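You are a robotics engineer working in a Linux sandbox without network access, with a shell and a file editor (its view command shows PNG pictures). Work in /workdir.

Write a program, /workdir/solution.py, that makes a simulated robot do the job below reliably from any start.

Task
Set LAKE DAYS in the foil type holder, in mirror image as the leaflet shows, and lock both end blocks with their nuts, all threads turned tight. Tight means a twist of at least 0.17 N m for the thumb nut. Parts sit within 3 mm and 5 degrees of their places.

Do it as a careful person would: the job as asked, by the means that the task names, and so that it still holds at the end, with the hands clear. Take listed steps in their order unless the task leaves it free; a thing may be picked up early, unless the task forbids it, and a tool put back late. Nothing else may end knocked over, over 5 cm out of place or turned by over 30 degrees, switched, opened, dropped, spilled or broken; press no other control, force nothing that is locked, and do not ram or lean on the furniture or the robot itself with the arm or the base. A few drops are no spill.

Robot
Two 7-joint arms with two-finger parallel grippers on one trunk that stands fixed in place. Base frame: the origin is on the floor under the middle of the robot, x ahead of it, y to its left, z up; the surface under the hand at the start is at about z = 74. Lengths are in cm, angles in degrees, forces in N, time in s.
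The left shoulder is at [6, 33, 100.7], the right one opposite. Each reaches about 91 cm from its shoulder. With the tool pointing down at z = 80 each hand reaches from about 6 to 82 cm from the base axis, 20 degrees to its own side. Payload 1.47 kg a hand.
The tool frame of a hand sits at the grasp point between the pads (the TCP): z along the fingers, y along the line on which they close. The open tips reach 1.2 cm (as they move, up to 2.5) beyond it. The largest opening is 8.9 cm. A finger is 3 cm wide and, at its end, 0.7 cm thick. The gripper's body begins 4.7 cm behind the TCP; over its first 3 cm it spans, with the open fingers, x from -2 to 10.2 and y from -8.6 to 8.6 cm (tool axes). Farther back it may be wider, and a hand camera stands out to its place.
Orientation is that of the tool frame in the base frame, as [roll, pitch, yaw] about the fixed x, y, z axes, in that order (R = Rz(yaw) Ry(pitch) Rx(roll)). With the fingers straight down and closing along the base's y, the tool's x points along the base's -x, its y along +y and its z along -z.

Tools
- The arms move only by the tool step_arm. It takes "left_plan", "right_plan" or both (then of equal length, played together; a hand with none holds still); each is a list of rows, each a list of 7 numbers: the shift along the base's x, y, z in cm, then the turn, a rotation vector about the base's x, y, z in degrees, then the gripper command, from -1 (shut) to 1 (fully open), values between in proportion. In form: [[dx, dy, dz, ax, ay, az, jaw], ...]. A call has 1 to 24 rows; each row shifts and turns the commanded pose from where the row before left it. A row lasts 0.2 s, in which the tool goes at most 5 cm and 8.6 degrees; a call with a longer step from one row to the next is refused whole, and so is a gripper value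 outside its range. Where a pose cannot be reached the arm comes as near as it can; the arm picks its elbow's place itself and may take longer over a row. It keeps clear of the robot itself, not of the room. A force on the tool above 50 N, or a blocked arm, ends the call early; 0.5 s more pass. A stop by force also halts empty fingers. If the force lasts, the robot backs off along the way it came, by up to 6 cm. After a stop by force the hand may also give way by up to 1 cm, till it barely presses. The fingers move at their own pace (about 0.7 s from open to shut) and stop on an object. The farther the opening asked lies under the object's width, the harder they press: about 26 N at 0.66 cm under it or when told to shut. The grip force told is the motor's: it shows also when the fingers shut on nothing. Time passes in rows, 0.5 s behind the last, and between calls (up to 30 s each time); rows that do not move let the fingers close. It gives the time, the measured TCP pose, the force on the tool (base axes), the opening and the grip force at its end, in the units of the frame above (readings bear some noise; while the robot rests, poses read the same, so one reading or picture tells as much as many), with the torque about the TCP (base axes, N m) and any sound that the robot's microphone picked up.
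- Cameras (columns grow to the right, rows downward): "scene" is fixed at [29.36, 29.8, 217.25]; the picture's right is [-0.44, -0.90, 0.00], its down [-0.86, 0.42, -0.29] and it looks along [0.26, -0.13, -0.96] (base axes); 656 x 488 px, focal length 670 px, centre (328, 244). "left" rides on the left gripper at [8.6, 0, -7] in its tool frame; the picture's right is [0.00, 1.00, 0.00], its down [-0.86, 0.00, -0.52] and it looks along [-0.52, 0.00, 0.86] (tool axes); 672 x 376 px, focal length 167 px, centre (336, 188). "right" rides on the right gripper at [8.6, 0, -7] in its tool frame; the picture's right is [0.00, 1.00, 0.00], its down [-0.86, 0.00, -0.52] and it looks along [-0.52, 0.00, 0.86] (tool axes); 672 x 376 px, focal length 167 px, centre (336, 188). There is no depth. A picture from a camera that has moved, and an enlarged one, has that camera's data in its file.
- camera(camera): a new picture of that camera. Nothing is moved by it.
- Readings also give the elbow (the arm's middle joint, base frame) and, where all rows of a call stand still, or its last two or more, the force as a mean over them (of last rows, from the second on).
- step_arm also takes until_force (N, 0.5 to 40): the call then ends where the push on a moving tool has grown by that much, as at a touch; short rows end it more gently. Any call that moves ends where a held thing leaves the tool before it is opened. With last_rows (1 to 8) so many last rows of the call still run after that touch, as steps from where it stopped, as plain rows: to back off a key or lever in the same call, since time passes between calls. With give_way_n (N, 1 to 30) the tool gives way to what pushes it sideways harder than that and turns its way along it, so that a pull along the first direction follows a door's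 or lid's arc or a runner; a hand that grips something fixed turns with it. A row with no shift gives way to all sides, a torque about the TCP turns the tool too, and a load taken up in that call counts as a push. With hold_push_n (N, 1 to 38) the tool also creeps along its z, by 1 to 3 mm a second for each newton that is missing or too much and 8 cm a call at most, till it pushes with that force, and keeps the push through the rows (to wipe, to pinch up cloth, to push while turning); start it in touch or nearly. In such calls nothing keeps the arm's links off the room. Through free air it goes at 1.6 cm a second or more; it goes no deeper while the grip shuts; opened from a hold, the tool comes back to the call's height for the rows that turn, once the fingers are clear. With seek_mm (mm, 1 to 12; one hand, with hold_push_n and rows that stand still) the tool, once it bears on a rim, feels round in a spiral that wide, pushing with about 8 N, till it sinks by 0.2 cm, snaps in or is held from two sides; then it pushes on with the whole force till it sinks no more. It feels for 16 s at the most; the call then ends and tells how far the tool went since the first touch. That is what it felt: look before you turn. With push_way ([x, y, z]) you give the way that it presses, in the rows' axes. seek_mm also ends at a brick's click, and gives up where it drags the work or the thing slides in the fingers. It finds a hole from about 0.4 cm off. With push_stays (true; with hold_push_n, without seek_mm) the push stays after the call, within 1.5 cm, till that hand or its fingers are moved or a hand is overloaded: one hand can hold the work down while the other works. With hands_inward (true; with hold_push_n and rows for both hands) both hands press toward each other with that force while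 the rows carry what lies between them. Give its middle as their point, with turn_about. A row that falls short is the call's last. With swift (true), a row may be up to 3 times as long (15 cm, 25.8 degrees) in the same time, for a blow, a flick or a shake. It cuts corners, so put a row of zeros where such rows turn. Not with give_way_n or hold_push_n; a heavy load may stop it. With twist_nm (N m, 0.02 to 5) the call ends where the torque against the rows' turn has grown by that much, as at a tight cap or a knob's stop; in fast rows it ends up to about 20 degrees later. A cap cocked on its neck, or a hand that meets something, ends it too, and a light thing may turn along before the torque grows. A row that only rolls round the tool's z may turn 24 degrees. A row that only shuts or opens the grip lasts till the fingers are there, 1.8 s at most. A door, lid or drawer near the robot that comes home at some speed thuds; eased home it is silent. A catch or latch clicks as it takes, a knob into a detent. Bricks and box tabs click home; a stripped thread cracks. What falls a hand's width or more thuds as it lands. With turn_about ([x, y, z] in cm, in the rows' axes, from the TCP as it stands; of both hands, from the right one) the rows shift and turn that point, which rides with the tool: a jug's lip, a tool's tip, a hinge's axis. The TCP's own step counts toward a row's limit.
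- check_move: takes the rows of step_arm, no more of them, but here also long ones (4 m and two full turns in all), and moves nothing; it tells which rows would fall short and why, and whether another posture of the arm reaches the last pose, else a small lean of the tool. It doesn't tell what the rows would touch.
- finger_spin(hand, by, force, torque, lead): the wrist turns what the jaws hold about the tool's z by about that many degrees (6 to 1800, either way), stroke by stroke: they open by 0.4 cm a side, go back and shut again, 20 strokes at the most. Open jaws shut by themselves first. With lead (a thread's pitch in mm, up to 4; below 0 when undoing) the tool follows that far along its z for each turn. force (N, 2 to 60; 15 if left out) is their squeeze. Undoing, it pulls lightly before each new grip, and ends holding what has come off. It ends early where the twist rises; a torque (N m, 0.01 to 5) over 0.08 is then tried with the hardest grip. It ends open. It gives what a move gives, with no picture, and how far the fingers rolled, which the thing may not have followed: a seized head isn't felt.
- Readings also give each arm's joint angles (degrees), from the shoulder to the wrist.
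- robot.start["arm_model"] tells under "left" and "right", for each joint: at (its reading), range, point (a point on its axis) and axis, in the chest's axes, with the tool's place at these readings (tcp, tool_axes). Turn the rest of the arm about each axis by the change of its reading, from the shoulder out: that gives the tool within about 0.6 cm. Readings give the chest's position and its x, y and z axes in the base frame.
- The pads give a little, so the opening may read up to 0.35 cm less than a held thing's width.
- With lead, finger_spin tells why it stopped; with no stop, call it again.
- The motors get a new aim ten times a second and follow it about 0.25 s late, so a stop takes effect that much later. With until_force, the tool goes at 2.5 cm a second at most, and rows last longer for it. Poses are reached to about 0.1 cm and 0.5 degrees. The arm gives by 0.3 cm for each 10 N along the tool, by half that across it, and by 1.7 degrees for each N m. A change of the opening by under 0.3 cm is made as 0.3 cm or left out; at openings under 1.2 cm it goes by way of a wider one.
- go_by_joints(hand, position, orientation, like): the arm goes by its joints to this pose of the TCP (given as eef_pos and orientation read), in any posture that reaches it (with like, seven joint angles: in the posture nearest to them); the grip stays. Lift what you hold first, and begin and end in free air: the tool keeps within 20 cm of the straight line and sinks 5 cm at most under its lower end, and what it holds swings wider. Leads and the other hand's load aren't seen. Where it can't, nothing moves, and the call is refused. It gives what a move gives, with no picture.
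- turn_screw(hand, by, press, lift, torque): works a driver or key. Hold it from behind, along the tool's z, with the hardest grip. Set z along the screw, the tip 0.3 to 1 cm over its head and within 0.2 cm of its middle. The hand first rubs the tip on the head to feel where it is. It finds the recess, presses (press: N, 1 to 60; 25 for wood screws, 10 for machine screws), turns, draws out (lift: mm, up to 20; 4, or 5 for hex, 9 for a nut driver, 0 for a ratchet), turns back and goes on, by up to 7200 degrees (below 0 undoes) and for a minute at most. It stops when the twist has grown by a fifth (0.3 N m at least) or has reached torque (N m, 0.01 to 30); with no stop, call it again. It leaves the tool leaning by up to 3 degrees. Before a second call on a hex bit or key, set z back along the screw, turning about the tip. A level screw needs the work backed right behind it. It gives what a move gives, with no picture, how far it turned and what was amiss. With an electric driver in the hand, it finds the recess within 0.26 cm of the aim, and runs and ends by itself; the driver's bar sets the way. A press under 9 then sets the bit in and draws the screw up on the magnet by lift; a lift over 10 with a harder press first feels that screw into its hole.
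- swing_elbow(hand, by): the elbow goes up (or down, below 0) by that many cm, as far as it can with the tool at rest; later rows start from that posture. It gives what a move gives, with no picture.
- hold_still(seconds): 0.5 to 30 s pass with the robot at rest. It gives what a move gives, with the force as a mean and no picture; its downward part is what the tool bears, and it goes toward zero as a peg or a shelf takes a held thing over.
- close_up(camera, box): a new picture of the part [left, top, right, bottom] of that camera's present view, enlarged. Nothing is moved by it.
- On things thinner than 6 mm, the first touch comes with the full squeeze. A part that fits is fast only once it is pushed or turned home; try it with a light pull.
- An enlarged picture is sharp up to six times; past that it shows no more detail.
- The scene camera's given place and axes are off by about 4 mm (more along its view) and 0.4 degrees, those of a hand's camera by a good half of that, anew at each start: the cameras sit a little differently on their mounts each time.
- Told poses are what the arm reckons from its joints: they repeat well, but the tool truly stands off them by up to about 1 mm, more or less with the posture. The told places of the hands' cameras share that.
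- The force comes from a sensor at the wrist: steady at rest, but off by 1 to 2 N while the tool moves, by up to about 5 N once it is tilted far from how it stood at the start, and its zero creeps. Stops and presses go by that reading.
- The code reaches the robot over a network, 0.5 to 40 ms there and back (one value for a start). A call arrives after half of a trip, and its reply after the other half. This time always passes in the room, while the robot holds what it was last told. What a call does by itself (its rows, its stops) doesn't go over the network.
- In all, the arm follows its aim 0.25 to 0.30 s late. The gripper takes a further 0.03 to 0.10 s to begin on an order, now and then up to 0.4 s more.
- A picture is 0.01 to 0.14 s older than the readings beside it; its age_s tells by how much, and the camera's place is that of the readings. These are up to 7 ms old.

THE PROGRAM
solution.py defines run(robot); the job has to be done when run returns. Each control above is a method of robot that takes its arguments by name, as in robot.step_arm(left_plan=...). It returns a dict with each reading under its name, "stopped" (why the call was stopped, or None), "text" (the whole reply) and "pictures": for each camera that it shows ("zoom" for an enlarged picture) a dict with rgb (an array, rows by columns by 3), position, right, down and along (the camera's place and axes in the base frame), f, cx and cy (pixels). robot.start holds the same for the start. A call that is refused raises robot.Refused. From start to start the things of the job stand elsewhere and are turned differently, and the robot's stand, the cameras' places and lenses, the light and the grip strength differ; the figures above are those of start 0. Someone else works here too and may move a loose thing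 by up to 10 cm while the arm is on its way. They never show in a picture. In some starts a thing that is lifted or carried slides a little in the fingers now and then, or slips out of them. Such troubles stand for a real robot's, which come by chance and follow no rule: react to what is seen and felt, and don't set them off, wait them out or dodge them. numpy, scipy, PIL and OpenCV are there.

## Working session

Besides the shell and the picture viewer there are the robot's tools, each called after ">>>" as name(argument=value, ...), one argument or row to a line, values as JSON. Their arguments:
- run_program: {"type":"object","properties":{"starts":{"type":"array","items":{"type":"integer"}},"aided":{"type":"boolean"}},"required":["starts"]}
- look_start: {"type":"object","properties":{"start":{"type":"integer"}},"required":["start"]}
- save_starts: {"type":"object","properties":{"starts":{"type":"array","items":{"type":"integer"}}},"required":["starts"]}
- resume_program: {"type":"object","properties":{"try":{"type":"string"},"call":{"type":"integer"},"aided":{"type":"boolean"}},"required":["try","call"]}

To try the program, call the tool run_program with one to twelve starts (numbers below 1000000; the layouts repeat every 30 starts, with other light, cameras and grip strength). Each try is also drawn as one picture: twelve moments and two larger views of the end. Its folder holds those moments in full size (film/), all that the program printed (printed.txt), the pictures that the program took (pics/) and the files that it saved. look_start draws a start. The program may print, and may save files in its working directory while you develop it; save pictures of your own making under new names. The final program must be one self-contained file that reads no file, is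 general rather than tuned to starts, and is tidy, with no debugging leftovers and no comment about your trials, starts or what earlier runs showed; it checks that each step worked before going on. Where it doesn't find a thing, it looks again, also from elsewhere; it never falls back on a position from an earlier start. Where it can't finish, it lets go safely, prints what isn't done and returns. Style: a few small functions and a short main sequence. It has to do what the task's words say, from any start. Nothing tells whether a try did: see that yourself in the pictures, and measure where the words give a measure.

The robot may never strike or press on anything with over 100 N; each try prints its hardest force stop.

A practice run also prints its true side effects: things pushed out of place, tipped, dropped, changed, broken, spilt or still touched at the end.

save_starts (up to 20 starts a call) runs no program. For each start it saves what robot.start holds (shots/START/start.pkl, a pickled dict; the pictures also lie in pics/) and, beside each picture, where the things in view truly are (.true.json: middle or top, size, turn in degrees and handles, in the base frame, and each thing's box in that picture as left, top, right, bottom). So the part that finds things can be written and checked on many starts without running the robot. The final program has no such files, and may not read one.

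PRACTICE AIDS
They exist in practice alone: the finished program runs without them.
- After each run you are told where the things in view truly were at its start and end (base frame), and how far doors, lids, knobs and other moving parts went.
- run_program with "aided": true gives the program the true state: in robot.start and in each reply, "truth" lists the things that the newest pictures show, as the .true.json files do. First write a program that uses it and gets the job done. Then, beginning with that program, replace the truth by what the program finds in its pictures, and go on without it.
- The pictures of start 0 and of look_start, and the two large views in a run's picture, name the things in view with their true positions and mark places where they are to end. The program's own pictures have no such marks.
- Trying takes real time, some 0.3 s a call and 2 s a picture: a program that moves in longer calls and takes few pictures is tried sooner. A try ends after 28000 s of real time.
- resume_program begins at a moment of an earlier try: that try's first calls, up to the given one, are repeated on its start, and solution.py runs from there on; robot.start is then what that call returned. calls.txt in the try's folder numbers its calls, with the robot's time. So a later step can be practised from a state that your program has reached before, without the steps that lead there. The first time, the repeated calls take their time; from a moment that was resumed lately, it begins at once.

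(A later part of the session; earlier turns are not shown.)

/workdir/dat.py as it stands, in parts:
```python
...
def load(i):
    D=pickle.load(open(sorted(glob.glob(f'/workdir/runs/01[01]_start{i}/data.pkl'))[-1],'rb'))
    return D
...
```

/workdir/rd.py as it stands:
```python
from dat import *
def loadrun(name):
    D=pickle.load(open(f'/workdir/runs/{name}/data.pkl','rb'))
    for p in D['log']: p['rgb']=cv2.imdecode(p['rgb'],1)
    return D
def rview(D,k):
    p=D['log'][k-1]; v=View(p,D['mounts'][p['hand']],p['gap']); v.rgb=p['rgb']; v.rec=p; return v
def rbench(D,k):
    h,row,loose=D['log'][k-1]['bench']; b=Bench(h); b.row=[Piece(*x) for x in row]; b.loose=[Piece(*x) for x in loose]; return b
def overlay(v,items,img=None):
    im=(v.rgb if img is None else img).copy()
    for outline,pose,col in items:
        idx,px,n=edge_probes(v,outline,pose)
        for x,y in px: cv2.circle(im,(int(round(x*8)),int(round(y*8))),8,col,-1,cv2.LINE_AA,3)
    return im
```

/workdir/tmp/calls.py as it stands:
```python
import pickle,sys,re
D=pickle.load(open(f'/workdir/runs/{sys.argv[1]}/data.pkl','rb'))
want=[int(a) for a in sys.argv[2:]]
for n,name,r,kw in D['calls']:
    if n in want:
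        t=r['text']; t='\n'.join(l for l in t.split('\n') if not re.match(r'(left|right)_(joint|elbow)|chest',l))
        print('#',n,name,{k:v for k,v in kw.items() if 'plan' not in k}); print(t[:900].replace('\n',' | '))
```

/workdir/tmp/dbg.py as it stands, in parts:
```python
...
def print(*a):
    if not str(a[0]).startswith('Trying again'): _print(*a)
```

```bash
cd /workdir && cat src/h_plan.py; cat tmp/dbg.py; ls runs/019_start42; cat tmp/pics.py
```

```text
# ---------------------------------------------------------------- choosing grasps

SIDE_PLAY = 0.4
SQUEEZE = 0.7
MOVE_COST = 6.0


def held_width(kind, tool):
    """The opening at which the fingers meet a piece, given the tool's pose in the piece's frame."""
    return float(SIZES[kind][abs(tool[:3, 1]).argmax()])


def pad_share(kind, tool, offsets):
    """The share of the gripped face that lies under the pad, for each lateral offset and depth of the fingertips."""
    half = np.minimum(np.array(SIZES[kind]) / 2, (0.5, 0.5, 1.0) if kind == 'nut' else 2.0)
    half[abs(tool[:3, 1]).argmax()] = 0
    x, _, z = (grid(*[steps(extent, 0.1) for extent in half]) @ tool[:3, :3]).T
    across, along = abs(x - offsets[:, :1]) - (FINGER_HALF_WIDTH - 0.5), z - (offsets[:, 2:] - 0.5)
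    return (np.hypot(across.clip(0), along.clip(0)) < 0.5).mean(1)


@lru_cache(maxsize=None)
def grasps(kind):
    """Tool poses in a piece's frame, by turn and by offset, and how weak the hold of each is."""
    sides = np.concatenate([turn('z', (0, 90, 180, 270)), turn('x', (90, -90))])
    turns = (sides[:, None] @ turn('y', np.arange(0, 360, 7.5)) @ TOOL_DOWN).reshape(-1, 4, 4)
    offsets = grid(steps(1.4, 0.2), [0], np.arange(-0.4, 1.0, 0.15))
    tools = np.array([tool @ shift(*(offsets - tip_reach(held_width(kind, tool)) * UP).T) for tool in turns])
    shares = np.array([pad_share(kind, tool, offsets) for tool in turns])
    on_letter = (kind in GLYPHS) * abs(turns[:, 2:3, 1])
    return tools, np.where(shares > 0.22, 1 / np.maximum(shares, 0.22) + 0.3 * abs(offsets[:, 0]) + 4 * on_letter, np.inf)


def symmetries(kind):
    """The turns that leave a piece as it was."""
    return turn('z', {'nut': range(0, 180, 15), 'space': (0, 180)}.get(kind, (0,)))


def grasp_costs(arms, bench, piece, poses, steepest):
    """The cost of each grasp, by arm, pose of the piece, turn and offset; infinite where it can't be made."""
    tools, _ = grasps(piece.kind)
    relief = bench.relief(without=piece)
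    middles = poses[:, None] @ tools[:, tools.shape[1] // 2 + 4]
    strains = np.array([np.maximum(arm.strain(middles, 1.5), arm.strain(moved(middles, 7 * UP), 0.7)) for arm in arms])
    able = np.isfinite(strains).any(0) & (lean(middles) < steepest) & (abs(middles[..., 2, 1]) < 0.5)
    costs = np.full((len(arms), len(poses)) + tools.shape[:2], np.inf, np.float32)
    for n, k in zip(*np.nonzero(able)):
        width = held_width(piece.kind, tools[k, 0])
        if bench.clearance(apply(middles[n, k], hand_points(width + 2 * SIDE_PLAY)), relief) > 1.3:
            room = bench.clearance(apply(poses[n] @ tools[k], finger_points(width, width + 2 * SIDE_PLAY)), relief)
            cost = (lean(middles[n, k]) / (steepest / 2)) ** 2 + 8 * middles[n, k, 2, 1] ** 2 + 0.15 / room.clip(0.01)
            costs[:, n, k] = strains[:, n, k, None] + np.where(room > 0.16, cost, np.inf)
    return costs


def free_spots(bench, piece=None):
    """Places on the bare table, between the robot and the mat, with room round them."""
    relief = bench.relief(without=piece, margin=6.0)
    table = bench.holder[2, 3] + TABLE_Z
    spots = []
    for y, x in product((0, -12, 12, -24, 24), (42, 39, 36, 33)):
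        spot = np.array([x, y, table])
        if abs(bench.height(spot, relief) - table) < 0.1 and not any(y == other[1] for other in spots):
            spots.append(spot)
    return np.array(spots[:3])


def resting_poses(bench, piece):
    """Poses in which the piece can be let go on the table; a nut or space also settles from a tilt."""
    about_x, about_y = {'nut': ((0,), (22.5, -22.5, 90)), 'block': ((0, 90, -90), ()),
                        'space': ((0, 90), (15, -15, 90))}.get(piece.kind, ((0, 90, -90), (90, -90)))
    faces = spin([(angle, 0, 0) for angle in about_x] + [(0, angle, 0) for angle in about_y])
    faces = moved(faces, (abs(faces[:, 2, :3]) @ SIZES[piece.kind])[:, None] * UP / 2)
    turned = (turn('z', np.arange(0, 360, 30))[:, None] @ faces).reshape(-1, 4, 4)
    return moved(turned, free_spots(bench, piece).reshape(-1, 1, 3)).reshape(-1, 4, 4)


def plan_move(arms, bench, piece, goal):
    """The next move of a piece on its way to the goal, or just out of the way if that is None.

    Returns the arm, the tool's pose in the piece's frame, the piece's pose before and after, and whether that is the goal.
    """
    tools, weakness = grasps(piece.kind)
    starts = piece.pose @ symmetries(piece.kind)
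    picks = grasp_costs(arms, bench, piece, starts, 62)
    ends, puts = np.zeros((0, 4, 4)), picks[:, :0]
    if goal is not None:
        ends = goal @ symmetries(piece.kind)
        puts = grasp_costs(arms, bench, piece, ends, 20)
        puts[:, :, abs(tools[:, 0, 1, 1]) < 0.5] = np.inf
    goals = len(ends)
    if not goals or np.isinf(picks.min(1) + weakness + puts.min(1)).all():
        rests = resting_poses(bench, piece)
        takes = grasp_costs(arms, bench, piece, rests, 62)
        takes += 2 * (abs(rests[:, 2, :3]).max(1) < 0.99)[:, None, None]
        onward = np.full(len(rests), np.inf if goals else 0.0)
        for _ in range(3):
            holding = np.concatenate([puts, takes + onward[:, None, None]], 1).min(1, keepdims=True, initial=np.inf)
            onward = np.minimum(onward, MOVE_COST + (takes + holding + weakness).min((0, 2, 3)))
        ends, puts = np.concatenate([ends, rests]), np.concatenate([puts, takes + onward[:, None, None]], 1)
    totals = picks.min(1) + weakness + puts.min(1, initial=np.inf)
    if np.isinf(totals).all():
        raise Trouble(f'no grasp is free for {name_of(piece.kind)}')
    a, k, m = np.unravel_index(totals.argmin(), totals.shape)
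    end = puts[a, :, k, m].argmin()
    return arms[a], tools[k, m], starts[picks[a, :, k, m].argmin()], ends[end], end < goals




import pickle, time, traceback
LIMIT_STEPS, LIMIT_MISHAPS, LIMIT_REAL = 13, 12, 5500
_out = []
_S = {}


def note(*values):
    s = ' '.join(str(np.round(v, 2)) if isinstance(v, (float, np.ndarray, np.floating)) else str(v) for v in values)
    _out.append(f"[{_S['spy'].clock:.0f}s c{_S['spy'].n} p{len(_S['spy'].log)}] " + s)


class Spy:
    def __init__(self, robot):
        self._r = robot; self.start = robot.start; self.log = []; self.clock = 0; self.n = 0; self.calls = []
    def __getattr__(self, name):
        f = getattr(self._r, name)
        if not callable(f) or name == 'Refused': return f
        def call(**kw):
            r = f(**kw); self.n += 1; self.clock = r.get('clock', self.clock)
            if name == 'close_up':
                arm = [a for a in _S['arms'] if a.side == kw['camera']][0]
                b = _S.get('bench')
                pic = dict(r['pictures']['zoom'])
                pic['rgb'] = cv2.imencode('.jpg', pic['rgb'], [1, 97])[1]
                self.log.append(dict(pic, hand=arm.side, gap=arm.gap, tool=arm.pose, held=arm.held and (arm.held.kind, arm.held.pose.copy()),
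                                     bench=b and (b.holder, [(p.kind, p.pose.copy()) for p in b.row], [(p.kind, p.pose.copy()) for p in b.loose])))
            else:
                self.calls.append((self.n, name, {k: v for k, v in r.items() if k not in ('pictures',)}, kw))
                if r.get('stopped') and 'until_force' not in kw or 'out of reach' in r['text']: note('   STOP', name, r.get('stopped') or r['text'][:300])
            return r
        return call


Arm.force = property(lambda self: np.array(self.reading[self.side + '_ft_force']))
RESUME = None


class Halt(BaseException):
    pass


def run(robot):
    np.set_printoptions(suppress=True, precision=2, linewidth=200)
    t0 = time.time()
    spy = _S['spy'] = Spy(robot)
    states = []
    if RESUME:
        import base64
        st = pickle.loads(base64.b64decode(RESUME))
        spy.start = dict(st['start'], **{k: v for k, v in robot.start.items()}); spy.n = st['n']
    arms = _S['arms'] = [Arm(spy, side) for side in ('left', 'right')]
    g = globals(); adv, go, mishaps = advance, let_go, []
    def advance2(arms, bench):
        if len(bench.row) >= LIMIT_STEPS or time.time() - t0 > LIMIT_REAL or len(mishaps) > LIMIT_MISHAPS: raise Halt()
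        states.append(dict(n=spy.n, start={k: spy.start[k] for k in ('arm_model', 'chest position')}, holder=bench.holder.tolist(),
                           row=[(p.kind, p.pose.tolist()) for p in bench.row], loose=[(p.kind, p.pose.tolist()) for p in bench.loose], rests=[(p.kind, p.pose.tolist()) for p in bench.block_rests],
                           arms=[dict(mount_error=a.mount_error.tolist(), opening=float(a.opening), parked=bool(a.parked)) for a in arms]))
        note('STATE', len(states) - 1)
        try: adv(arms, bench)
        except Trouble as e:
            mishaps.append(f'{spy.clock:.0f}s {e}'); note('TROUBLE', e); raise
    g['advance'] = advance2
    bench = None
    try:
        if RESUME:
            bench = _S['bench'] = Bench(np.array(st['holder']))
            bench.row, bench.loose, bench.block_rests = ([Piece(k, np.array(p)) for k, p in st.get(key, [])] for key in ('row', 'loose', 'rests'))
            for a, d in zip(arms, st['arms']):
                a.mount_error, a.opening, a.parked = np.array(d['mount_error']), d['opening'], d['parked']
        else:
            bench = _S['bench'] = get_bearings(spy, arms)
        note('HOLDER', bench.holder[:3, 3], heading(bench.holder))
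        note('STOCK', ' '.join(f'{p.kind}:{p.clear:.2f}' for p in bench.loose), dict(missing(bench)))
        do_job(arms, bench)
    except Halt:
        pass
    except Exception:
        print(traceback.format_exc())
    try:
        for arm in arms: park(arm, bench)
    except Exception:
        print(traceback.format_exc()[-300:])
    open('log.txt', 'w').write('\n'.join(_out) + '\n')
    pickle.dump(dict(log=spy.log, calls=spy.calls, states=states, mounts={a.side: a.mount_error for a in arms}), open('data.pkl', 'wb'))
    print(len(mishaps), 'mishaps')
    print('set', bench and len(bench.row), 'sim', round(spy.clock), 'real', round(time.time() - t0), 'pics', len(spy.log))


_print = print
def print(*a):
    if not str(a[0]).startswith('Trying again'): _print(*a)
calls.txt
data.pkl
film
film.png
log.txt
pics
printed.txt
solution.py
import sys; sys.path.insert(0,'/workdir')
from rd import *
D=loadrun(sys.argv[1]); ims=[]
for k in sys.argv[4:]:
    im=rview(D,int(k)).rgb.copy(); cv2.putText(im,k,(5,25),0,0.8,(255,255,0),2); ims.append(im)
montage(ims,int(sys.argv[2]),'/workdir/tmp/m.png',float(sys.argv[3]))
```

View /workdir/runs/019_start42/film.png

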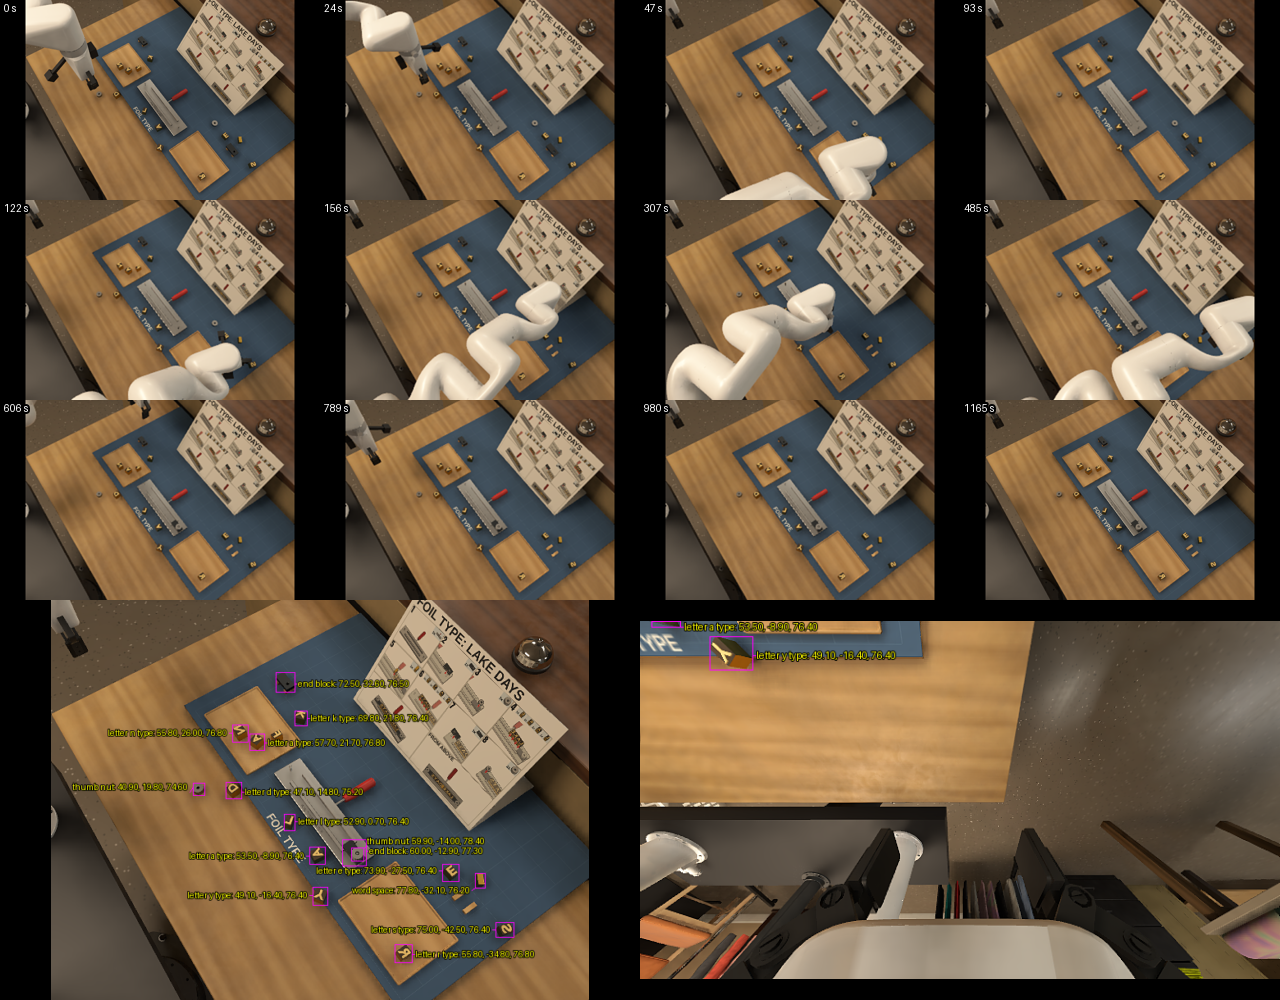

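```bash
cd /workdir && python3 tmp/calls.py 019_start42 102 103 104 105 106 107 154 155 | cut -c1-900; python3 tmp/pics.py 019_start42 3 0.7 43 44 45 46 47 70 72 73 74 94 95 96
```

```text
# 102 step_arm {'until_force': 4.0}
clock: 176.3 | left_eef_pos: [33.92, 50.04, 100.75] | left_orientation: [-180.0, -0.3, 0.1] | left_ft_force: [-0.1, 0.3, -0.1] | left_torque: [-0.05, -0.04, 0.01] | left_finger_gap: 8.88 | left_finger_force: 0.0 | right_eef_pos: [59.9, -13.88, 81.23] | right_orientation: [-179.9, 0.0, 20.2] | right_ft_force: [0.2, 0.1, -0.2] | right_torque: [-0.02, 0.03, -0.01] | right_finger_gap: 3.19 | right_finger_force: 0.0 | right joints allow a turn about the tool's z of: [210.0, -210.0]
# 103 finger_spin {'hand': 'right', 'by': 1440, 'lead': 1.0, 'torque': 0.25}
clock: 237.2 | left_eef_pos: [33.92, 50.03, 100.75] | left_orientation: [-180.0, -0.3, 0.1] | left_ft_force: [-0.4, 0.3, 0.0] | left_mean force: [-0.31, 0.29, -0.06] | left_torque: [-0.05, -0.06, 0.01] | left_finger_gap: 8.88 | left_finger_force: 0.0 | right_eef_pos: [59.92, -13.89, 80.93] | right_orientation: [-179.6, 0.6, -170.2] | right_ft_force: [0.1, 0.1, -0.2] | right_mean force: [0.14, 0.24, -0.42] | right_torque: [-0.01, 0.0, 0.0] | right_finger_gap: 3.56 | right_finger_force: 0.1 | fingers rolled: 1090.0 | strokes: 7
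# 104 finger_spin {'hand': 'right', 'by': 1440, 'lead': 1.0, 'torque': 0.25}
clock: 306.7 | left_eef_pos: [33.92, 50.04, 100.75] | left_orientation: [-180.0, -0.3, 0.1] | left_ft_force: [-0.1, 0.5, -0.2] | left_mean force: [-0.1, 0.55, -0.21] | left_torque: [-0.09, -0.04, 0.01] | left_finger_gap: 8.88 | left_finger_force: 0.1 | right_eef_pos: [59.91, -13.9, 80.64] | right_orientation: [-179.7, 0.0, -170.8] | right_ft_force: [0.2, 0.2, -0.2] | right_mean force: [0.17, 0.31, -0.12] | right_torque: [-0.03, 0.03, 0.0] | right_finger_gap: 3.56 | right_finger_force: 0.0 | fingers rolled: 1080.0 | strokes: 7
# 105 finger_spin {'hand': 'right', 'by': 1440, 'lead': 1.0, 'torque': 0.25}
clock: 370.9 | left_eef_pos: [33.92, 50.03, 100.75] | left_orientation: [-180.0, -0.3, 0.1] | left_ft_force: [-0.1, 0.4, 0.0] | left_mean force: [-0.12, 0.4, -0.14] | left_torque: [-0.07, -0.05, 0.01] | left_finger_gap: 8.88 | left_finger_force: 0.0 | right_eef_pos: [59.85, -14.08, 80.59] | right_orientation: [-179.8, 0.0, -169.8] | right_ft_force: [0.1, 0.5, -0.2] | right_mean force: [0.03, 0.73, -0.24] | right_torque: [-0.05, 0.02, 0.0] | right_finger_gap: 3.64 | right_finger_force: 0.0 | fingers rolled: 900.0 | strokes: 6
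# 106 finger_spin {'hand': 'right', 'by': 1440, 'lead': 1.0, 'torque': 0.25}
clock: 435.1 | left_eef_pos: [33.92, 50.04, 100.75] | left_orientation: [-180.0, -0.3, 0.1] | left_ft_force: [-0.2, 0.4, 0.1] | left_mean force: [-0.21, 0.53, 0.01] | left_torque: [-0.08, -0.08, 0.0] | left_finger_gap: 8.88 | left_finger_force: 0.0 | right_eef_pos: [59.93, -13.98, 80.5] | right_orientation: [-180.0, 0.0, -169.3] | right_ft_force: [0.0, 0.6, -0.2] | right_mean force: [0.08, 0.78, -0.17] | right_torque: [-0.07, 0.02, 0.0] | right_finger_gap: 3.53 | right_finger_force: 0.1 | fingers rolled: 900.0 | strokes: 6
# 107 step_arm {}
clock: 436.5 | left_eef_pos: [33.92, 50.03, 100.75] | left_orientation: [-180.0, -0.3, 0.1] | left_ft_force: [-0.1, 0.4, -0.1] | left_torque: [-0.07, -0.06, 0.0] | left_finger_gap: 8.88 | left_finger_force: 0.0 | right_eef_pos: [59.95, -13.93, 83.51] | right_orientation: [-180.0, 0.0, -169.3] | right_ft_force: [0.2, 0.5, -0.4] | right_torque: [-0.05, 0.05, 0.0] | right_finger_gap: 3.53 | right_finger_force: 0.1 | right joints allow a turn about the tool's z of: [20.0, -360.0]
# 154 step_arm {}
clock: 504.1 | left_eef_pos: [34.0, 50.0, 100.71] | left_orientation: [-179.9, -0.1, 0.0] | left_ft_force: [0.1, 0.6, 0.1] | left_mean force: [0.07, 0.48, 0.04] | left_torque: [-0.1, -0.03, -0.01] | left_finger_gap: 8.88 | left_finger_force: 0.0 | right_eef_pos: [60.44, -15.58, 80.44] | right_orientation: [179.3, -60.3, 105.7] | right_ft_force: [0.8, 0.8, 0.2] | right_mean force: [0.85, 0.84, -0.02] | right_torque: [-0.11, 0.14, 0.14] | right_finger_gap: 2.41 | right_finger_force: 20.5 | right joints allow a turn about the tool's z of: [310.0, -100.0]
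# 155 step_arm {}
clock: 505.2 | left_eef_pos: [34.01, 50.0, 100.71] | left_orientation: [-179.9, -0.1, 0.0] | left_ft_force: [0.2, 0.4, -0.1] | left_torque: [-0.08, 0.01, 0.0] | left_finger_gap: 8.88 | left_finger_force: 0.0 | right_eef_pos: [60.43, -15.61, 83.42] | right_orientation: [179.9, -60.5, 104.9] | right_ft_force: [0.9, 0.8, -0.1] | right_torque: [-0.05, 0.1, 0.07] | right_finger_gap: 1.71 | right_finger_force: 0.1 | right joints allow a turn about the tool's z of: [310.0, -100.0] | stopped in row 4 (right hand): the held thing left the tool; the commanded pose is now the measured one
```

View /workdir/tmp/m.png

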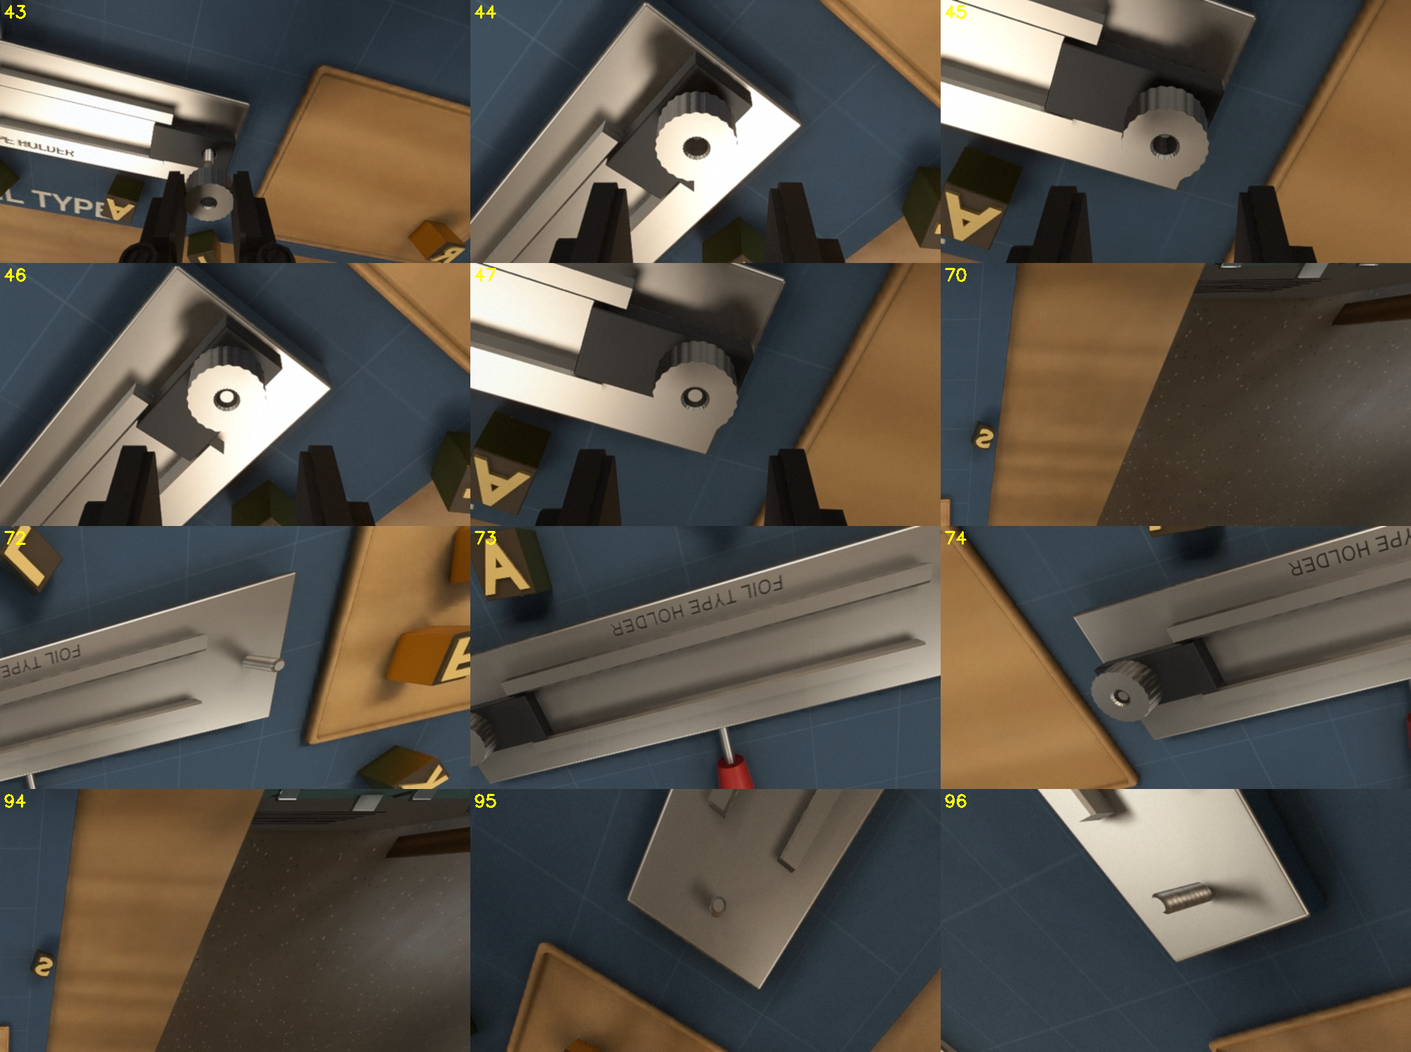

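```bash
cd /workdir && grep -h -E "spin|nut \[1|nut \[-1" runs/019_start*/log.txt runs/018_start*/log.txt | cut -c1-170 | head -150
```

```text
[391s c229 p107]   nut [12.42  0.11  1.8 ] 0.67
[455s c231 p107]   spin None [-0.02 -0.05 -0.41] [-0.1  0.  -0.2] 3.52
[464s c236 p109]   nut [12.48  0.04  1.76] 0.68
[614s c322 p143]   nut [12.45  0.08  2.38] 0.69
[678s c324 p143]   spin None [ 0.03 -0.03 -0.25] [-0.2 -0.3 -0.4] 3.52
[747s c325 p143]   spin None [ 0.04  0.02 -0.57] [-0.5  0.1 -0.4] 3.52
[766s c326 p143]    STOP finger_spin the twist at the wrist rose to the torque asked for
[766s c326 p143]   spin the twist at the wrist rose to the torque asked for [ 0.06  0.02 -0.59] [-0.6 -0.2 -0.5] 3.52
[774s c331 p145]   nut [12.44  0.09  1.78] 0.66
[1374s c667 p256]   nut [-12.36  -0.02   2.27] 0.76
[1437s c669 p256]   spin None [-0.02 -0.08 -0.23] [0.5 1.1 0. ] 3.55
[1505s c670 p256]   spin None [ 0.01 -0.07 -0.44] [ 0.7  1.  -0.3] 3.6
[1524s c671 p256]    STOP finger_spin the twist at the wrist rose to the torque asked for
[1524s c671 p256]   spin the twist at the wrist rose to the torque asked for [ 0.01 -0.06 -0.45] [ 0.9  1.1 -0.3] 3.52
[1532s c676 p258]   nut [-12.36  -0.02   1.67] 0.69
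[181s c105 p47]   nut [12.54 -0.04  2.3 ] 0.67
[245s c107 p47]   spin None [-0.01 -0.08 -0.1 ] [ 0.   0.2 -0.1] 3.52
[313s c108 p47]   spin None [ 0.03 -0.07 -0.36] [0. 0. 0.] 3.52
[332s c109 p47]    STOP finger_spin the twist at the wrist rose to the torque asked for
[332s c109 p47]   spin the twist at the wrist rose to the torque asked for [ 0.02 -0.06 -0.39] [ 0.   0.2 -0.1] 3.52
[339s c114 p49]   nut [12.54 -0.02  1.73] 0.65
[1051s c552 p227]   nut [-12.48   0.09   2.27] 0.72
[1115s c554 p227]   spin None [ 0.09  0.02 -0.15] [-0.1  0.3 -0.1] 3.52
[1200s c555 p227]    STOP finger_spin the twist at the wrist rose to the torque asked for
[1200s c555 p227]   spin the twist at the wrist rose to the torque asked for [ 0.06  0.17 -0.28] [ 0.1  0.2 -0.2] 3.52
[1206s c560 p229]   nut [-12.5    0.06   1.62] 0.7
[173s c101 p45]   nut [12.47  0.08  2.31] 0.68
[237s c103 p45]   spin None [ 0.03  0.02 -0.3 ] [ 0.1  0.1 -0.2] 3.56
[307s c104 p45]   spin None [ 0.02  0.01 -0.59] [ 0.2  0.2 -0.2] 3.56
[371s c105 p45]   spin None [-0.04 -0.17 -0.64] [ 0.1  0.5 -0.2] 3.64
[435s c106 p45]   spin None [ 0.04 -0.07 -0.73] [ 0.   0.6 -0.2] 3.53
[444s c111 p47]   nut [12.51  0.06  1.74] 0.64
[174s c101 p45]   nut [12.39 -0.03  2.27] 0.68
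[237s c103 p45]   spin None [-0.07 -0.02 -0.31] [-0.5  0.2  0.4] 3.53
[315s c104 p45]    STOP finger_spin the twist at the wrist rose to the torque asked for
[315s c104 p45]   spin the twist at the wrist rose to the torque asked for [-0.1  -0.05 -0.63] [-0.8  0.6  0.2] 3.53
[324s c109 p47]   nut [12.41 -0.03  1.69] 0.66
[792s c421 p170]   nut [-12.34  -0.06   2.3 ] 0.71
[858s c423 p170]   spin None [-0.1  -0.06 -0.16] [ 0.1 -0.1 -0.5] 3.6
[918s c424 p170]   spin None [-0.12 -0.01 -0.38] [ 0.  -0.1 -0.9] 3.6
[951s c425 p170]    STOP finger_spin the twist at the wrist rose to the torque asked for
[951s c425 p170]   spin the twist at the wrist rose to the torque asked for [-0.15  0.04 -0.41] [-0.5 -0.2 -0.7] 3.6
[958s c430 p172]   nut [-12.34  -0.07   1.72] 0.68
[198s c107 p48]   nut [12.43  0.04  2.45] 0.73
[261s c109 p48]   spin None [0.07 0.06 0.19] [-0.3  0.3  0.1] 3.53
[329s c110 p48]   spin None [0.04 0.08 0.08] [-0.3 -0.1 -0.1] 3.53
[348s c111 p48]    STOP finger_spin the twist at the wrist rose to the torque asked for
[348s c111 p48]   spin the twist at the wrist rose to the torque asked for [0.07 0.   0.13] [-0.1 -0.1  0.2] 3.53
[356s c116 p50]   nut [12.45  0.04  1.82] 0.69
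[754s c375 p143]   nut [-12.42   0.03   2.35] 0.7
[818s c377 p143]   spin None [-0.06 -0.06 -0.11] [-0.2  0.  -0.4] 3.6
[887s c378 p143]   spin None [ 0.03 -0.12 -0.43] [-0.4 -0.4 -0.5] 3.53
[906s c379 p143]    STOP finger_spin the twist at the wrist rose to the torque asked for
[906s c379 p143]   spin the twist at the wrist rose to the torque asked for [ 0.05 -0.11 -0.46] [-0.1 -0.3 -0.1] 3.53
[914s c384 p145]   nut [-12.42  -0.     1.71] 0.67
[171s c106 p47]   nut [12.49  0.07  2.33] 0.66
[236s c108 p47]   spin None [ 0.03 -0.01 -0.26] [-0.5  0.4 -0.8] 3.51
[314s c109 p47]    STOP finger_spin the twist at the wrist rose to the torque asked for
[314s c109 p47]   spin the twist at the wrist rose to the torque asked for [-0.05 -0.05 -0.57] [-0.5  0.1 -0.6] 3.51
[323s c114 p49]   nut [12.51  0.09  1.76] 0.64
[731s c376 p142]   nut [-12.42  -0.01   2.32] 0.73
[795s c378 p142]   spin None [-0.   -0.04 -0.28] [ 0.3  0.6 -0.7] 3.51
[864s c379 p142]   spin None [-0.03 -0.03 -0.42] [ 0.3  0.  -1.1] 3.51
[883s c380 p142]    STOP finger_spin the twist at the wrist rose to the torque asked for
[883s c380 p142]   spin the twist at the wrist rose to the torque asked for [-0.   -0.04 -0.47] [ 0.3  0.5 -0.8] 3.51
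[891s c385 p144]   nut [-12.42  -0.02   1.74] 0.7
[197s c108 p47]   nut [12.44 -0.03  2.25] 0.74
[260s c110 p47]   spin None [-0.05  0.01 -0.31] [ 0.1  0.  -0.2] 3.56
[328s c111 p47]   spin None [-0.    0.05 -0.63] [-0.1  0.  -0.1] 3.59
[347s c112 p47]    STOP finger_spin the twist at the wrist rose to the torque asked for
[347s c112 p47]   spin the twist at the wrist rose to the torque asked for [-0.    0.04 -0.64] [-0.4  0.3  0. ] 3.51
[355s c117 p49]   nut [12.44 -0.    1.76] 0.7
[770s c381 p143]   nut [-12.48   0.08   2.31] 0.74
[833s c383 p143]   spin None [ 0.07  0.04 -0.17] [ 0.  -0.8 -0.1] 3.51
[901s c384 p143]   spin None [ 0.09  0.04 -0.43] [ 0.1 -0.4  0.2] 3.51
[921s c385 p143]    STOP finger_spin the twist at the wrist rose to the torque asked for
[921s c385 p143]   spin the twist at the wrist rose to the torque asked for [ 0.13 -0.03 -0.39] [ 0.3 -0.4 -0.1] 3.51
[928s c390 p145]   nut [-12.48   0.09   1.72] 0.71
[228s c131 p55]   nut [12.39  0.01  2.39] 0.69
[292s c133 p55]   spin None [-0.04  0.04 -0.29] [ 0.3  0.3 -0.5] 3.59
[351s c134 p55]   spin None [ 0.02  0.1  -0.57] [ 0.3  0.5 -0.6] 3.59
[421s c135 p55]    STOP finger_spin the twist at the wrist rose to the torque asked for
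[421s c135 p55]   spin the twist at the wrist rose to the torque asked for [-0.13  0.14 -0.76] [ 0.5  0.5 -0.5] 3.65
[428s c140 p57]   nut [12.35 -0.03  1.73] 0.69
[991s c475 p180]   nut [-12.3    0.13   2.35] 0.73
[1055s c477 p180]   spin None [ 0.1  -0.12  0.16] [0.2 0.2 0.5] 3.51
[1128s c478 p180]   spin None [ 0.14 -0.1   0.13] [0.2 0.2 0.6] 3.51
[1160s c479 p180]    STOP finger_spin the grip shut on nothing
[1160s c479 p180]   spin the grip shut on nothing [ 0.09 -0.07  0.36] [0.2 0.1 0.6] 0.0
[1167s c484 p182]   nut [-12.3    0.14   1.76] 0.73
[1225s c528 p207]   nut [-12.31   0.12   1.74] 0.73
[1257s c530 p207]    STOP finger_spin the twist at the wrist rose to the torque asked for
[1257s c530 p207]   spin the twist at the wrist rose to the torque asked for [0.03 0.06 0.09] [0.1 0.1 0.4] 3.65
[1264s c535 p209]   nut [-12.3    0.13   1.76] 0.73
[193s c108 p48]   nut [12.45 -0.07  2.27] 0.71
[257s c110 p48]   spin None [-0.15  0.05 -0.29] [ 0.3 -0.1  0.1] 3.54
[326s c111 p48]   spin None [-0.15  0.01 -0.62] [ 0.3  0.1 -0.1] 3.54
[345s c112 p48]    STOP finger_spin the twist at the wrist rose to the torque asked for
[345s c112 p48]   spin the twist at the wrist rose to the torque asked for [-0.1   0.01 -0.61] [ 0.6  0.2 -0.2] 3.54
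[353s c117 p50]   nut [12.45 -0.05  1.7 ] 0.66
[791s c385 p144]   nut [-12.5   -0.1    2.29] 0.7
[857s c387 p144]   spin None [-0.14  0.05 -0.23] [-0.4  0.   0.2] 3.6
[917s c388 p144]   spin None [-0.16  0.05 -0.42] [-0.3  0.1  0.3] 3.6
[949s c389 p144]    STOP finger_spin the twist at the wrist rose to the torque asked for
[949s c389 p144]   spin the twist at the wrist rose to the torque asked for [-0.11  0.01 -0.44] [-0.2  0.6  0.4] 3.6
[959s c394 p146]   nut [-12.51  -0.11   1.68] 0.7
[323s c188 p85]   nut [12.4  -0.04  2.29] 0.69
[387s c190 p85]   spin None [-0.06 -0.04 -0.19] [-0.2  0.   0.3] 3.52
[456s c191 p85]   spin None [ 0.04  0.03 -0.49] [-0.2 -0.1  0.4] 3.52
[476s c192 p85]    STOP finger_spin the twist at the wrist rose to the torque asked for
[476s c192 p85]   spin the twist at the wrist rose to the torque asked for [ 0.1  -0.   -0.43] [ 0.1 -0.1  0.2] 3.52
[485s c197 p87]   nut [12.4  -0.04  1.71] 0.64
[1107s c556 p217]   nut [-12.41   0.03   2.38] 0.69
[1172s c558 p217]   spin None [-0.08  0.01 -0.21] [ 0.2 -0.1  0.7] 3.52
[1242s c559 p217]   spin None [-0.04 -0.02 -0.45] [ 0.3 -0.1  0.9] 3.52
[1262s c560 p217]    STOP finger_spin the twist at the wrist rose to the torque asked for
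[1262s c560 p217]   spin the twist at the wrist rose to the torque asked for [-0.06 -0.02 -0.47] [ 0.6 -0.1  0.8] 3.52
[1270s c565 p219]   nut [-12.4   -0.02   1.71] 0.67
[257s c134 p55]   nut [12.41  0.05  2.32] 0.69
[322s c136 p55]   spin None [ 0.04  0.07 -0.13] [ 0.2 -0.2 -0.2] 3.61
[391s c137 p55]   spin None [ 0.02  0.1  -0.38] [-0.1 -0.4 -0.2] 3.61
[410s c138 p55]    STOP finger_spin the twist at the wrist rose to the torque asked for
[410s c138 p55]   spin the twist at the wrist rose to the torque asked for [-0.03  0.1  -0.38] [ 0.1 -0.1 -0.2] 3.53
[419s c143 p57]   nut [12.43  0.05  1.75] 0.68
[1146s c541 p198]   nut [-12.42   0.1    2.4 ] 0.74
[1210s c543 p198]   spin None [ 0.09 -0.03 -0.22] [-0.1  0.4  2.2] 3.53
[1278s c544 p198]   spin None [ 0.05  0.02 -0.43] [-0.6  0.1  2.3] 3.53
[1298s c545 p198]    STOP finger_spin the twist at the wrist rose to the torque asked for
[1298s c545 p198]   spin the twist at the wrist rose to the torque asked for [ 0.04 -0.01 -0.42] [-0.7  0.1  2.2] 3.53
[1306s c550 p200]   nut [-12.43   0.1    1.78] 0.72
[711s c227 p106]   nut [12.39  0.01  2.31] 0.72
[776s c229 p106]   spin None [-0.01  0.   -0.05] [ 0.3 -0.2 -0.1] 3.6
[845s c230 p106]   spin None [-0.06  0.01 -0.19] [ 0.6 -0.3 -0.2] 3.6
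[865s c231 p106]    STOP finger_spin the twist at the wrist rose to the torque asked for
[865s c231 p106]   spin the twist at the wrist rose to the torque asked for [-0.09  0.02 -0.16] [ 0.8 -0.1 -0.1] 3.52
[872s c236 p108]   nut [12.39 -0.01  1.68] 0.68
[1606s c692 p291]   nut [-12.36  -0.04   2.31] 0.72
[1671s c694 p291]   spin None [-0.04 -0.05 -0.07] [-0.1  0.1  0.6] 3.52
[1739s c695 p291]   spin None [-0.09 -0.03 -0.17] [-0.2  0.2  0.6] 3.52
[1759s c696 p291]    STOP finger_spin the twist at the wrist rose to the torque asked for
[1759s c696 p291]   spin the twist at the wrist rose to the torque asked for [-0.09 -0.02 -0.16] [0.2 0.1 0.5] 3.52
[1767s c701 p293]   nut [-12.37  -0.05   1.71] 0.69
[321s c178 p81]   nut [12.43  0.01  2.31] 0.69
[385s c180 p81]   spin None [ 0.01  0.11 -0.2 ] [-0.2  0.1 -0.3] 3.51
[455s c181 p81]   spin None [-0.    0.06 -0.43] [0.  0.1 0. ] 3.51
[474s c182 p81]    STOP finger_spin the twist at the wrist rose to the torque asked for
[474s c182 p81]   spin the twist at the wrist rose to the torque asked for [ 0.01  0.08 -0.46] [0.3 0.4 0. ] 3.51
[481s c187 p83]   nut [12.46  0.03  1.72] 0.66
[1444s c728 p322]   nut [-12.46  -0.07   2.21] 0.72
[1509s c730 p322]   spin None [-0.03 -0.03 -0.22] [ 0.5 -0.6  0.2] 3.57
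```

```bash
cd /workdir && cat > tmp/t_grip.py <<'EOF'
import sys,glob,pickle,re; sys.path.insert(0,'/workdir')
import numpy as np
for d in sorted(glob.glob('runs/01[789]_start*')):
    try: D=pickle.load(open(d+'/data.pkl','rb'))
    except Exception as e: continue
    f={'left':[], 'right':[]}
    sp=[]
    for n,name,r,kw in D['calls']:
        for s in f:
            if 1.1<r[s+'_finger_gap']<2.6 and r[s+'_finger_force']>5: f[s].append(r[s+'_finger_force'])
        if name=='finger_spin': sp.append(f"{r.get('fingers rolled')}/{r.get('strokes')}{'*' if r['stopped'] else ''}")
    print(d[5:], [round(float(np.median(v)),1) if v else None for v in f.values()], ' '.join(sp))
EOF
python3 tmp/t_grip.py; cat mkres.py; cat mk.sh; sed -n 100,112p runs/019_start42/calls.txt
```

```text
017_start22 [16.8, 16.6] 1090.0/7 1090.0/7 1080.0/7 10.0/2*
018_start11 [27.3, 27.3] 1080.0/7 1080.0/7 10.0/2* 1080.0/7 900.0/6 182.0/4*
018_start17 [22.1, 22.0] 1080.0/7 900.0/6 233.0/4* 1080.0/7 900.0/6 206.0/4*
018_start31 [22.0, 22.0] 1080.0/7 1070.0/7 19.0/2* 1080.0/7 1080.0/7 1.0/2*
018_start33 [20.3, 20.1] 1080.0/7 1080.0/7 10.0/2* 1080.0/7 1080.0/7 10.0/2*
018_start34 [22.0, 22.0] 1090.0/7 1057.0/8* 1090.0/7 1036.0/9*
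018_start36 [27.4, 27.3] 1080.0/7 900.0/6 182.0/4* 1090.0/7 1056.0/8*
018_start39 [27.4, 27.3] 1090.0/7 1080.0/7 10.0/2* 1090.0/7 1055.0/8*
018_start43 [18.5, 18.4] 1080.0/7 1080.0/7 27.0/2* 1090.0/7 1036.0/9*
018_start44 [18.2, 18.3] 1080.0/7 1080.0/7 1.0/2* 1090.0/7 1080.0/7 10.0/2*
018_start49 [18.5, 17.0] 1090.0/7 1087.0/9* 1090.0/7 1080.0/7 1.0/2*
018_start53 [19.6, 19.7] 1090.0/7 1080.0/7 1.0/2* 1090.0/7 900.0/6 159.0/3*
018_start54 [27.4, 27.4] 1090.0/7 1080.0/7 1.0/2* 1090.0/7 900.0/6 182.0/4*
019_start30 [27.2, 23.0] 1070.0/7 1070.0/7 1080.0/7 11.0/2* 1090.0/7 1070.0/7 1.0/2*
019_start40 [20.4, 20.4] 1090.0/7 1080.0/7 1.0/2* 1090.0/7 1037.0/9*
019_start42 [None, 20.7] 1090.0/7 1080.0/7 900.0/6 900.0/6
019_start46 [25.4, 25.4] 1090.0/7 1049.0/8* 1080.0/7 900.0/6 182.0/4*
019_start50 [17.2, 16.9] 1080.0/7 1080.0/7 1.0/2* 1080.0/7 1080.0/7 1.0/2*
019_start51 [25.4, 25.4] 1090.0/7 1050.0/8* 1090.0/7 1080.0/7 1.0/2*
019_start52 [27.4, 27.4] 1090.0/7 1080.0/7 1.0/2* 1080.0/7 1080.0/7 10.0/2*
019_start55 [19.6, 19.6] 1090.0/7 900.0/6 364.0/9* 1090.0/7 1080.0/7 57.0/3* 291.0/4*
019_start56 [27.5, 27.3] 1080.0/7 1080.0/7 1.0/2* 1090.0/7 900.0/6 182.0/4*
019_start57 [27.3, 27.2] 1080.0/7 1070.0/7 10.0/2* 1080.0/7 1080.0/7 10.0/2*
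019_start58 [27.4, 27.4] 1080.0/7 1080.0/7 20.0/2* 1080.0/7 1080.0/7 10.0/2*
019_start59 [26.9, 27.3] 1090.0/7 1080.0/7 10.0/2* 1080.0/7 1080.0/7 10.0/2*
# usage: python3 mkres.py RUN_DIR STATE_INDEX [steps mishaps real] -> solution.py that resumes there
import pickle,sys,base64,subprocess
st=pickle.load(open(f'/workdir/runs/{sys.argv[1]}/data.pkl','rb'))['states'][int(sys.argv[2])]
s=open('/workdir/tmp/dbg.py').read()+f"\nRESUME = {base64.b64encode(pickle.dumps(st))!r}\n"
if len(sys.argv)>3: s+="LIMIT_STEPS, LIMIT_MISHAPS, LIMIT_REAL = %s\n"%', '.join(sys.argv[3:6])
open('/workdir/tmp/res.py','w').write(s); subprocess.run(['/workdir/mk.sh','tmp/res.py']); print('call',st['n'],'row',len(st['row']))
#!/bin/bash
# usage: mk.sh [debug file appended]  -> solution.py
cd /workdir; cat src/*.py $1 > solution.py
cat src/*.py > core.py
python3 -c "import ast;ast.parse(open('solution.py').read())"
100 173.0 s step_arm
101 173.0 s close_up
102 176.3 s step_arm
103 237.2 s finger_spin
104 306.7 s finger_spin
105 370.9 s finger_spin
106 435.1 s finger_spin
107 436.5 s step_arm
108 441.1 s step_arm
109 441.1 s close_up
110 444.5 s step_arm
111 444.5 s close_up
112 445.6 s step_arm
```

```bash
cd /workdir && for s in 59 40 30 55 57; do echo "== $s"; grep -E "TROUBLE|STOP step|guess" runs/019_start$s/log.txt | cut -c1-170; done
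```

```text
== 59
[171s c86 p40]    STOP step_arm stopped in row 4 (right hand): the held thing left the tool; the commanded pose is now the measured one
[171s c86 p40] TROUBLE an end block is not in the fingers as it should be
[1026s c316 p135] TROUBLE the type K is not where it was
[1148s c407 p177]    STOP step_arm stopped in row 4 (right hand): the held thing left the tool; the commanded pose is now the measured one
[1148s c407 p177] TROUBLE the right hand was stopped on its way: stopped in row 4 (right hand): the held thing left the tool; the commanded pose is now the measured one
[1499s c612 p255]    STOP step_arm stopped in row 5 (left hand): the held thing left the tool; the commanded pose is now the measured one
[1499s c612 p255] TROUBLE the left hand was stopped on its way: stopped in row 5 (left hand): the held thing left the tool; the commanded pose is now the measured one
== 40
[346s c120 p53] TROUBLE the type L is not where it was
[476s c201 p88]    STOP step_arm stopped in row 3 (right hand): the held thing left the tool; the commanded pose is now the measured one
[476s c201 p88] TROUBLE the right hand was stopped on its way: stopped in row 3 (right hand): the held thing left the tool; the commanded pose is now the measured one
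[533s c245 p112]    STOP step_arm stopped in row 6 (right hand): the held thing left the tool; the commanded pose is now the measured one
[533s c245 p112] TROUBLE the right hand was stopped on its way: stopped in row 6 (right hand): the held thing left the tool; the commanded pose is now the measured one
== 30
[172s c84 p40] TROUBLE the fingers did not shut squarely on an end block
[304s c164 p75]    STOP step_arm stopped in row 12 (right hand): the held thing left the tool; the commanded pose is now the measured one
[304s c164 p75] TROUBLE the right hand was stopped on its way: stopped in row 12 (right hand): the held thing left the tool; the commanded pose is now the measured one
[464s c236 p109] TROUBLE the thumb nut does not bite this way up
== 55
[781s c332 p120] TROUBLE the type A is not where it was
[1167s c484 p182] TROUBLE the thumb nut is not tight on its end block
== 57
[226s c111 p49] TROUBLE a thumb nut is not where it was
[661s c311 p131] TROUBLE the type D is not where it was
```

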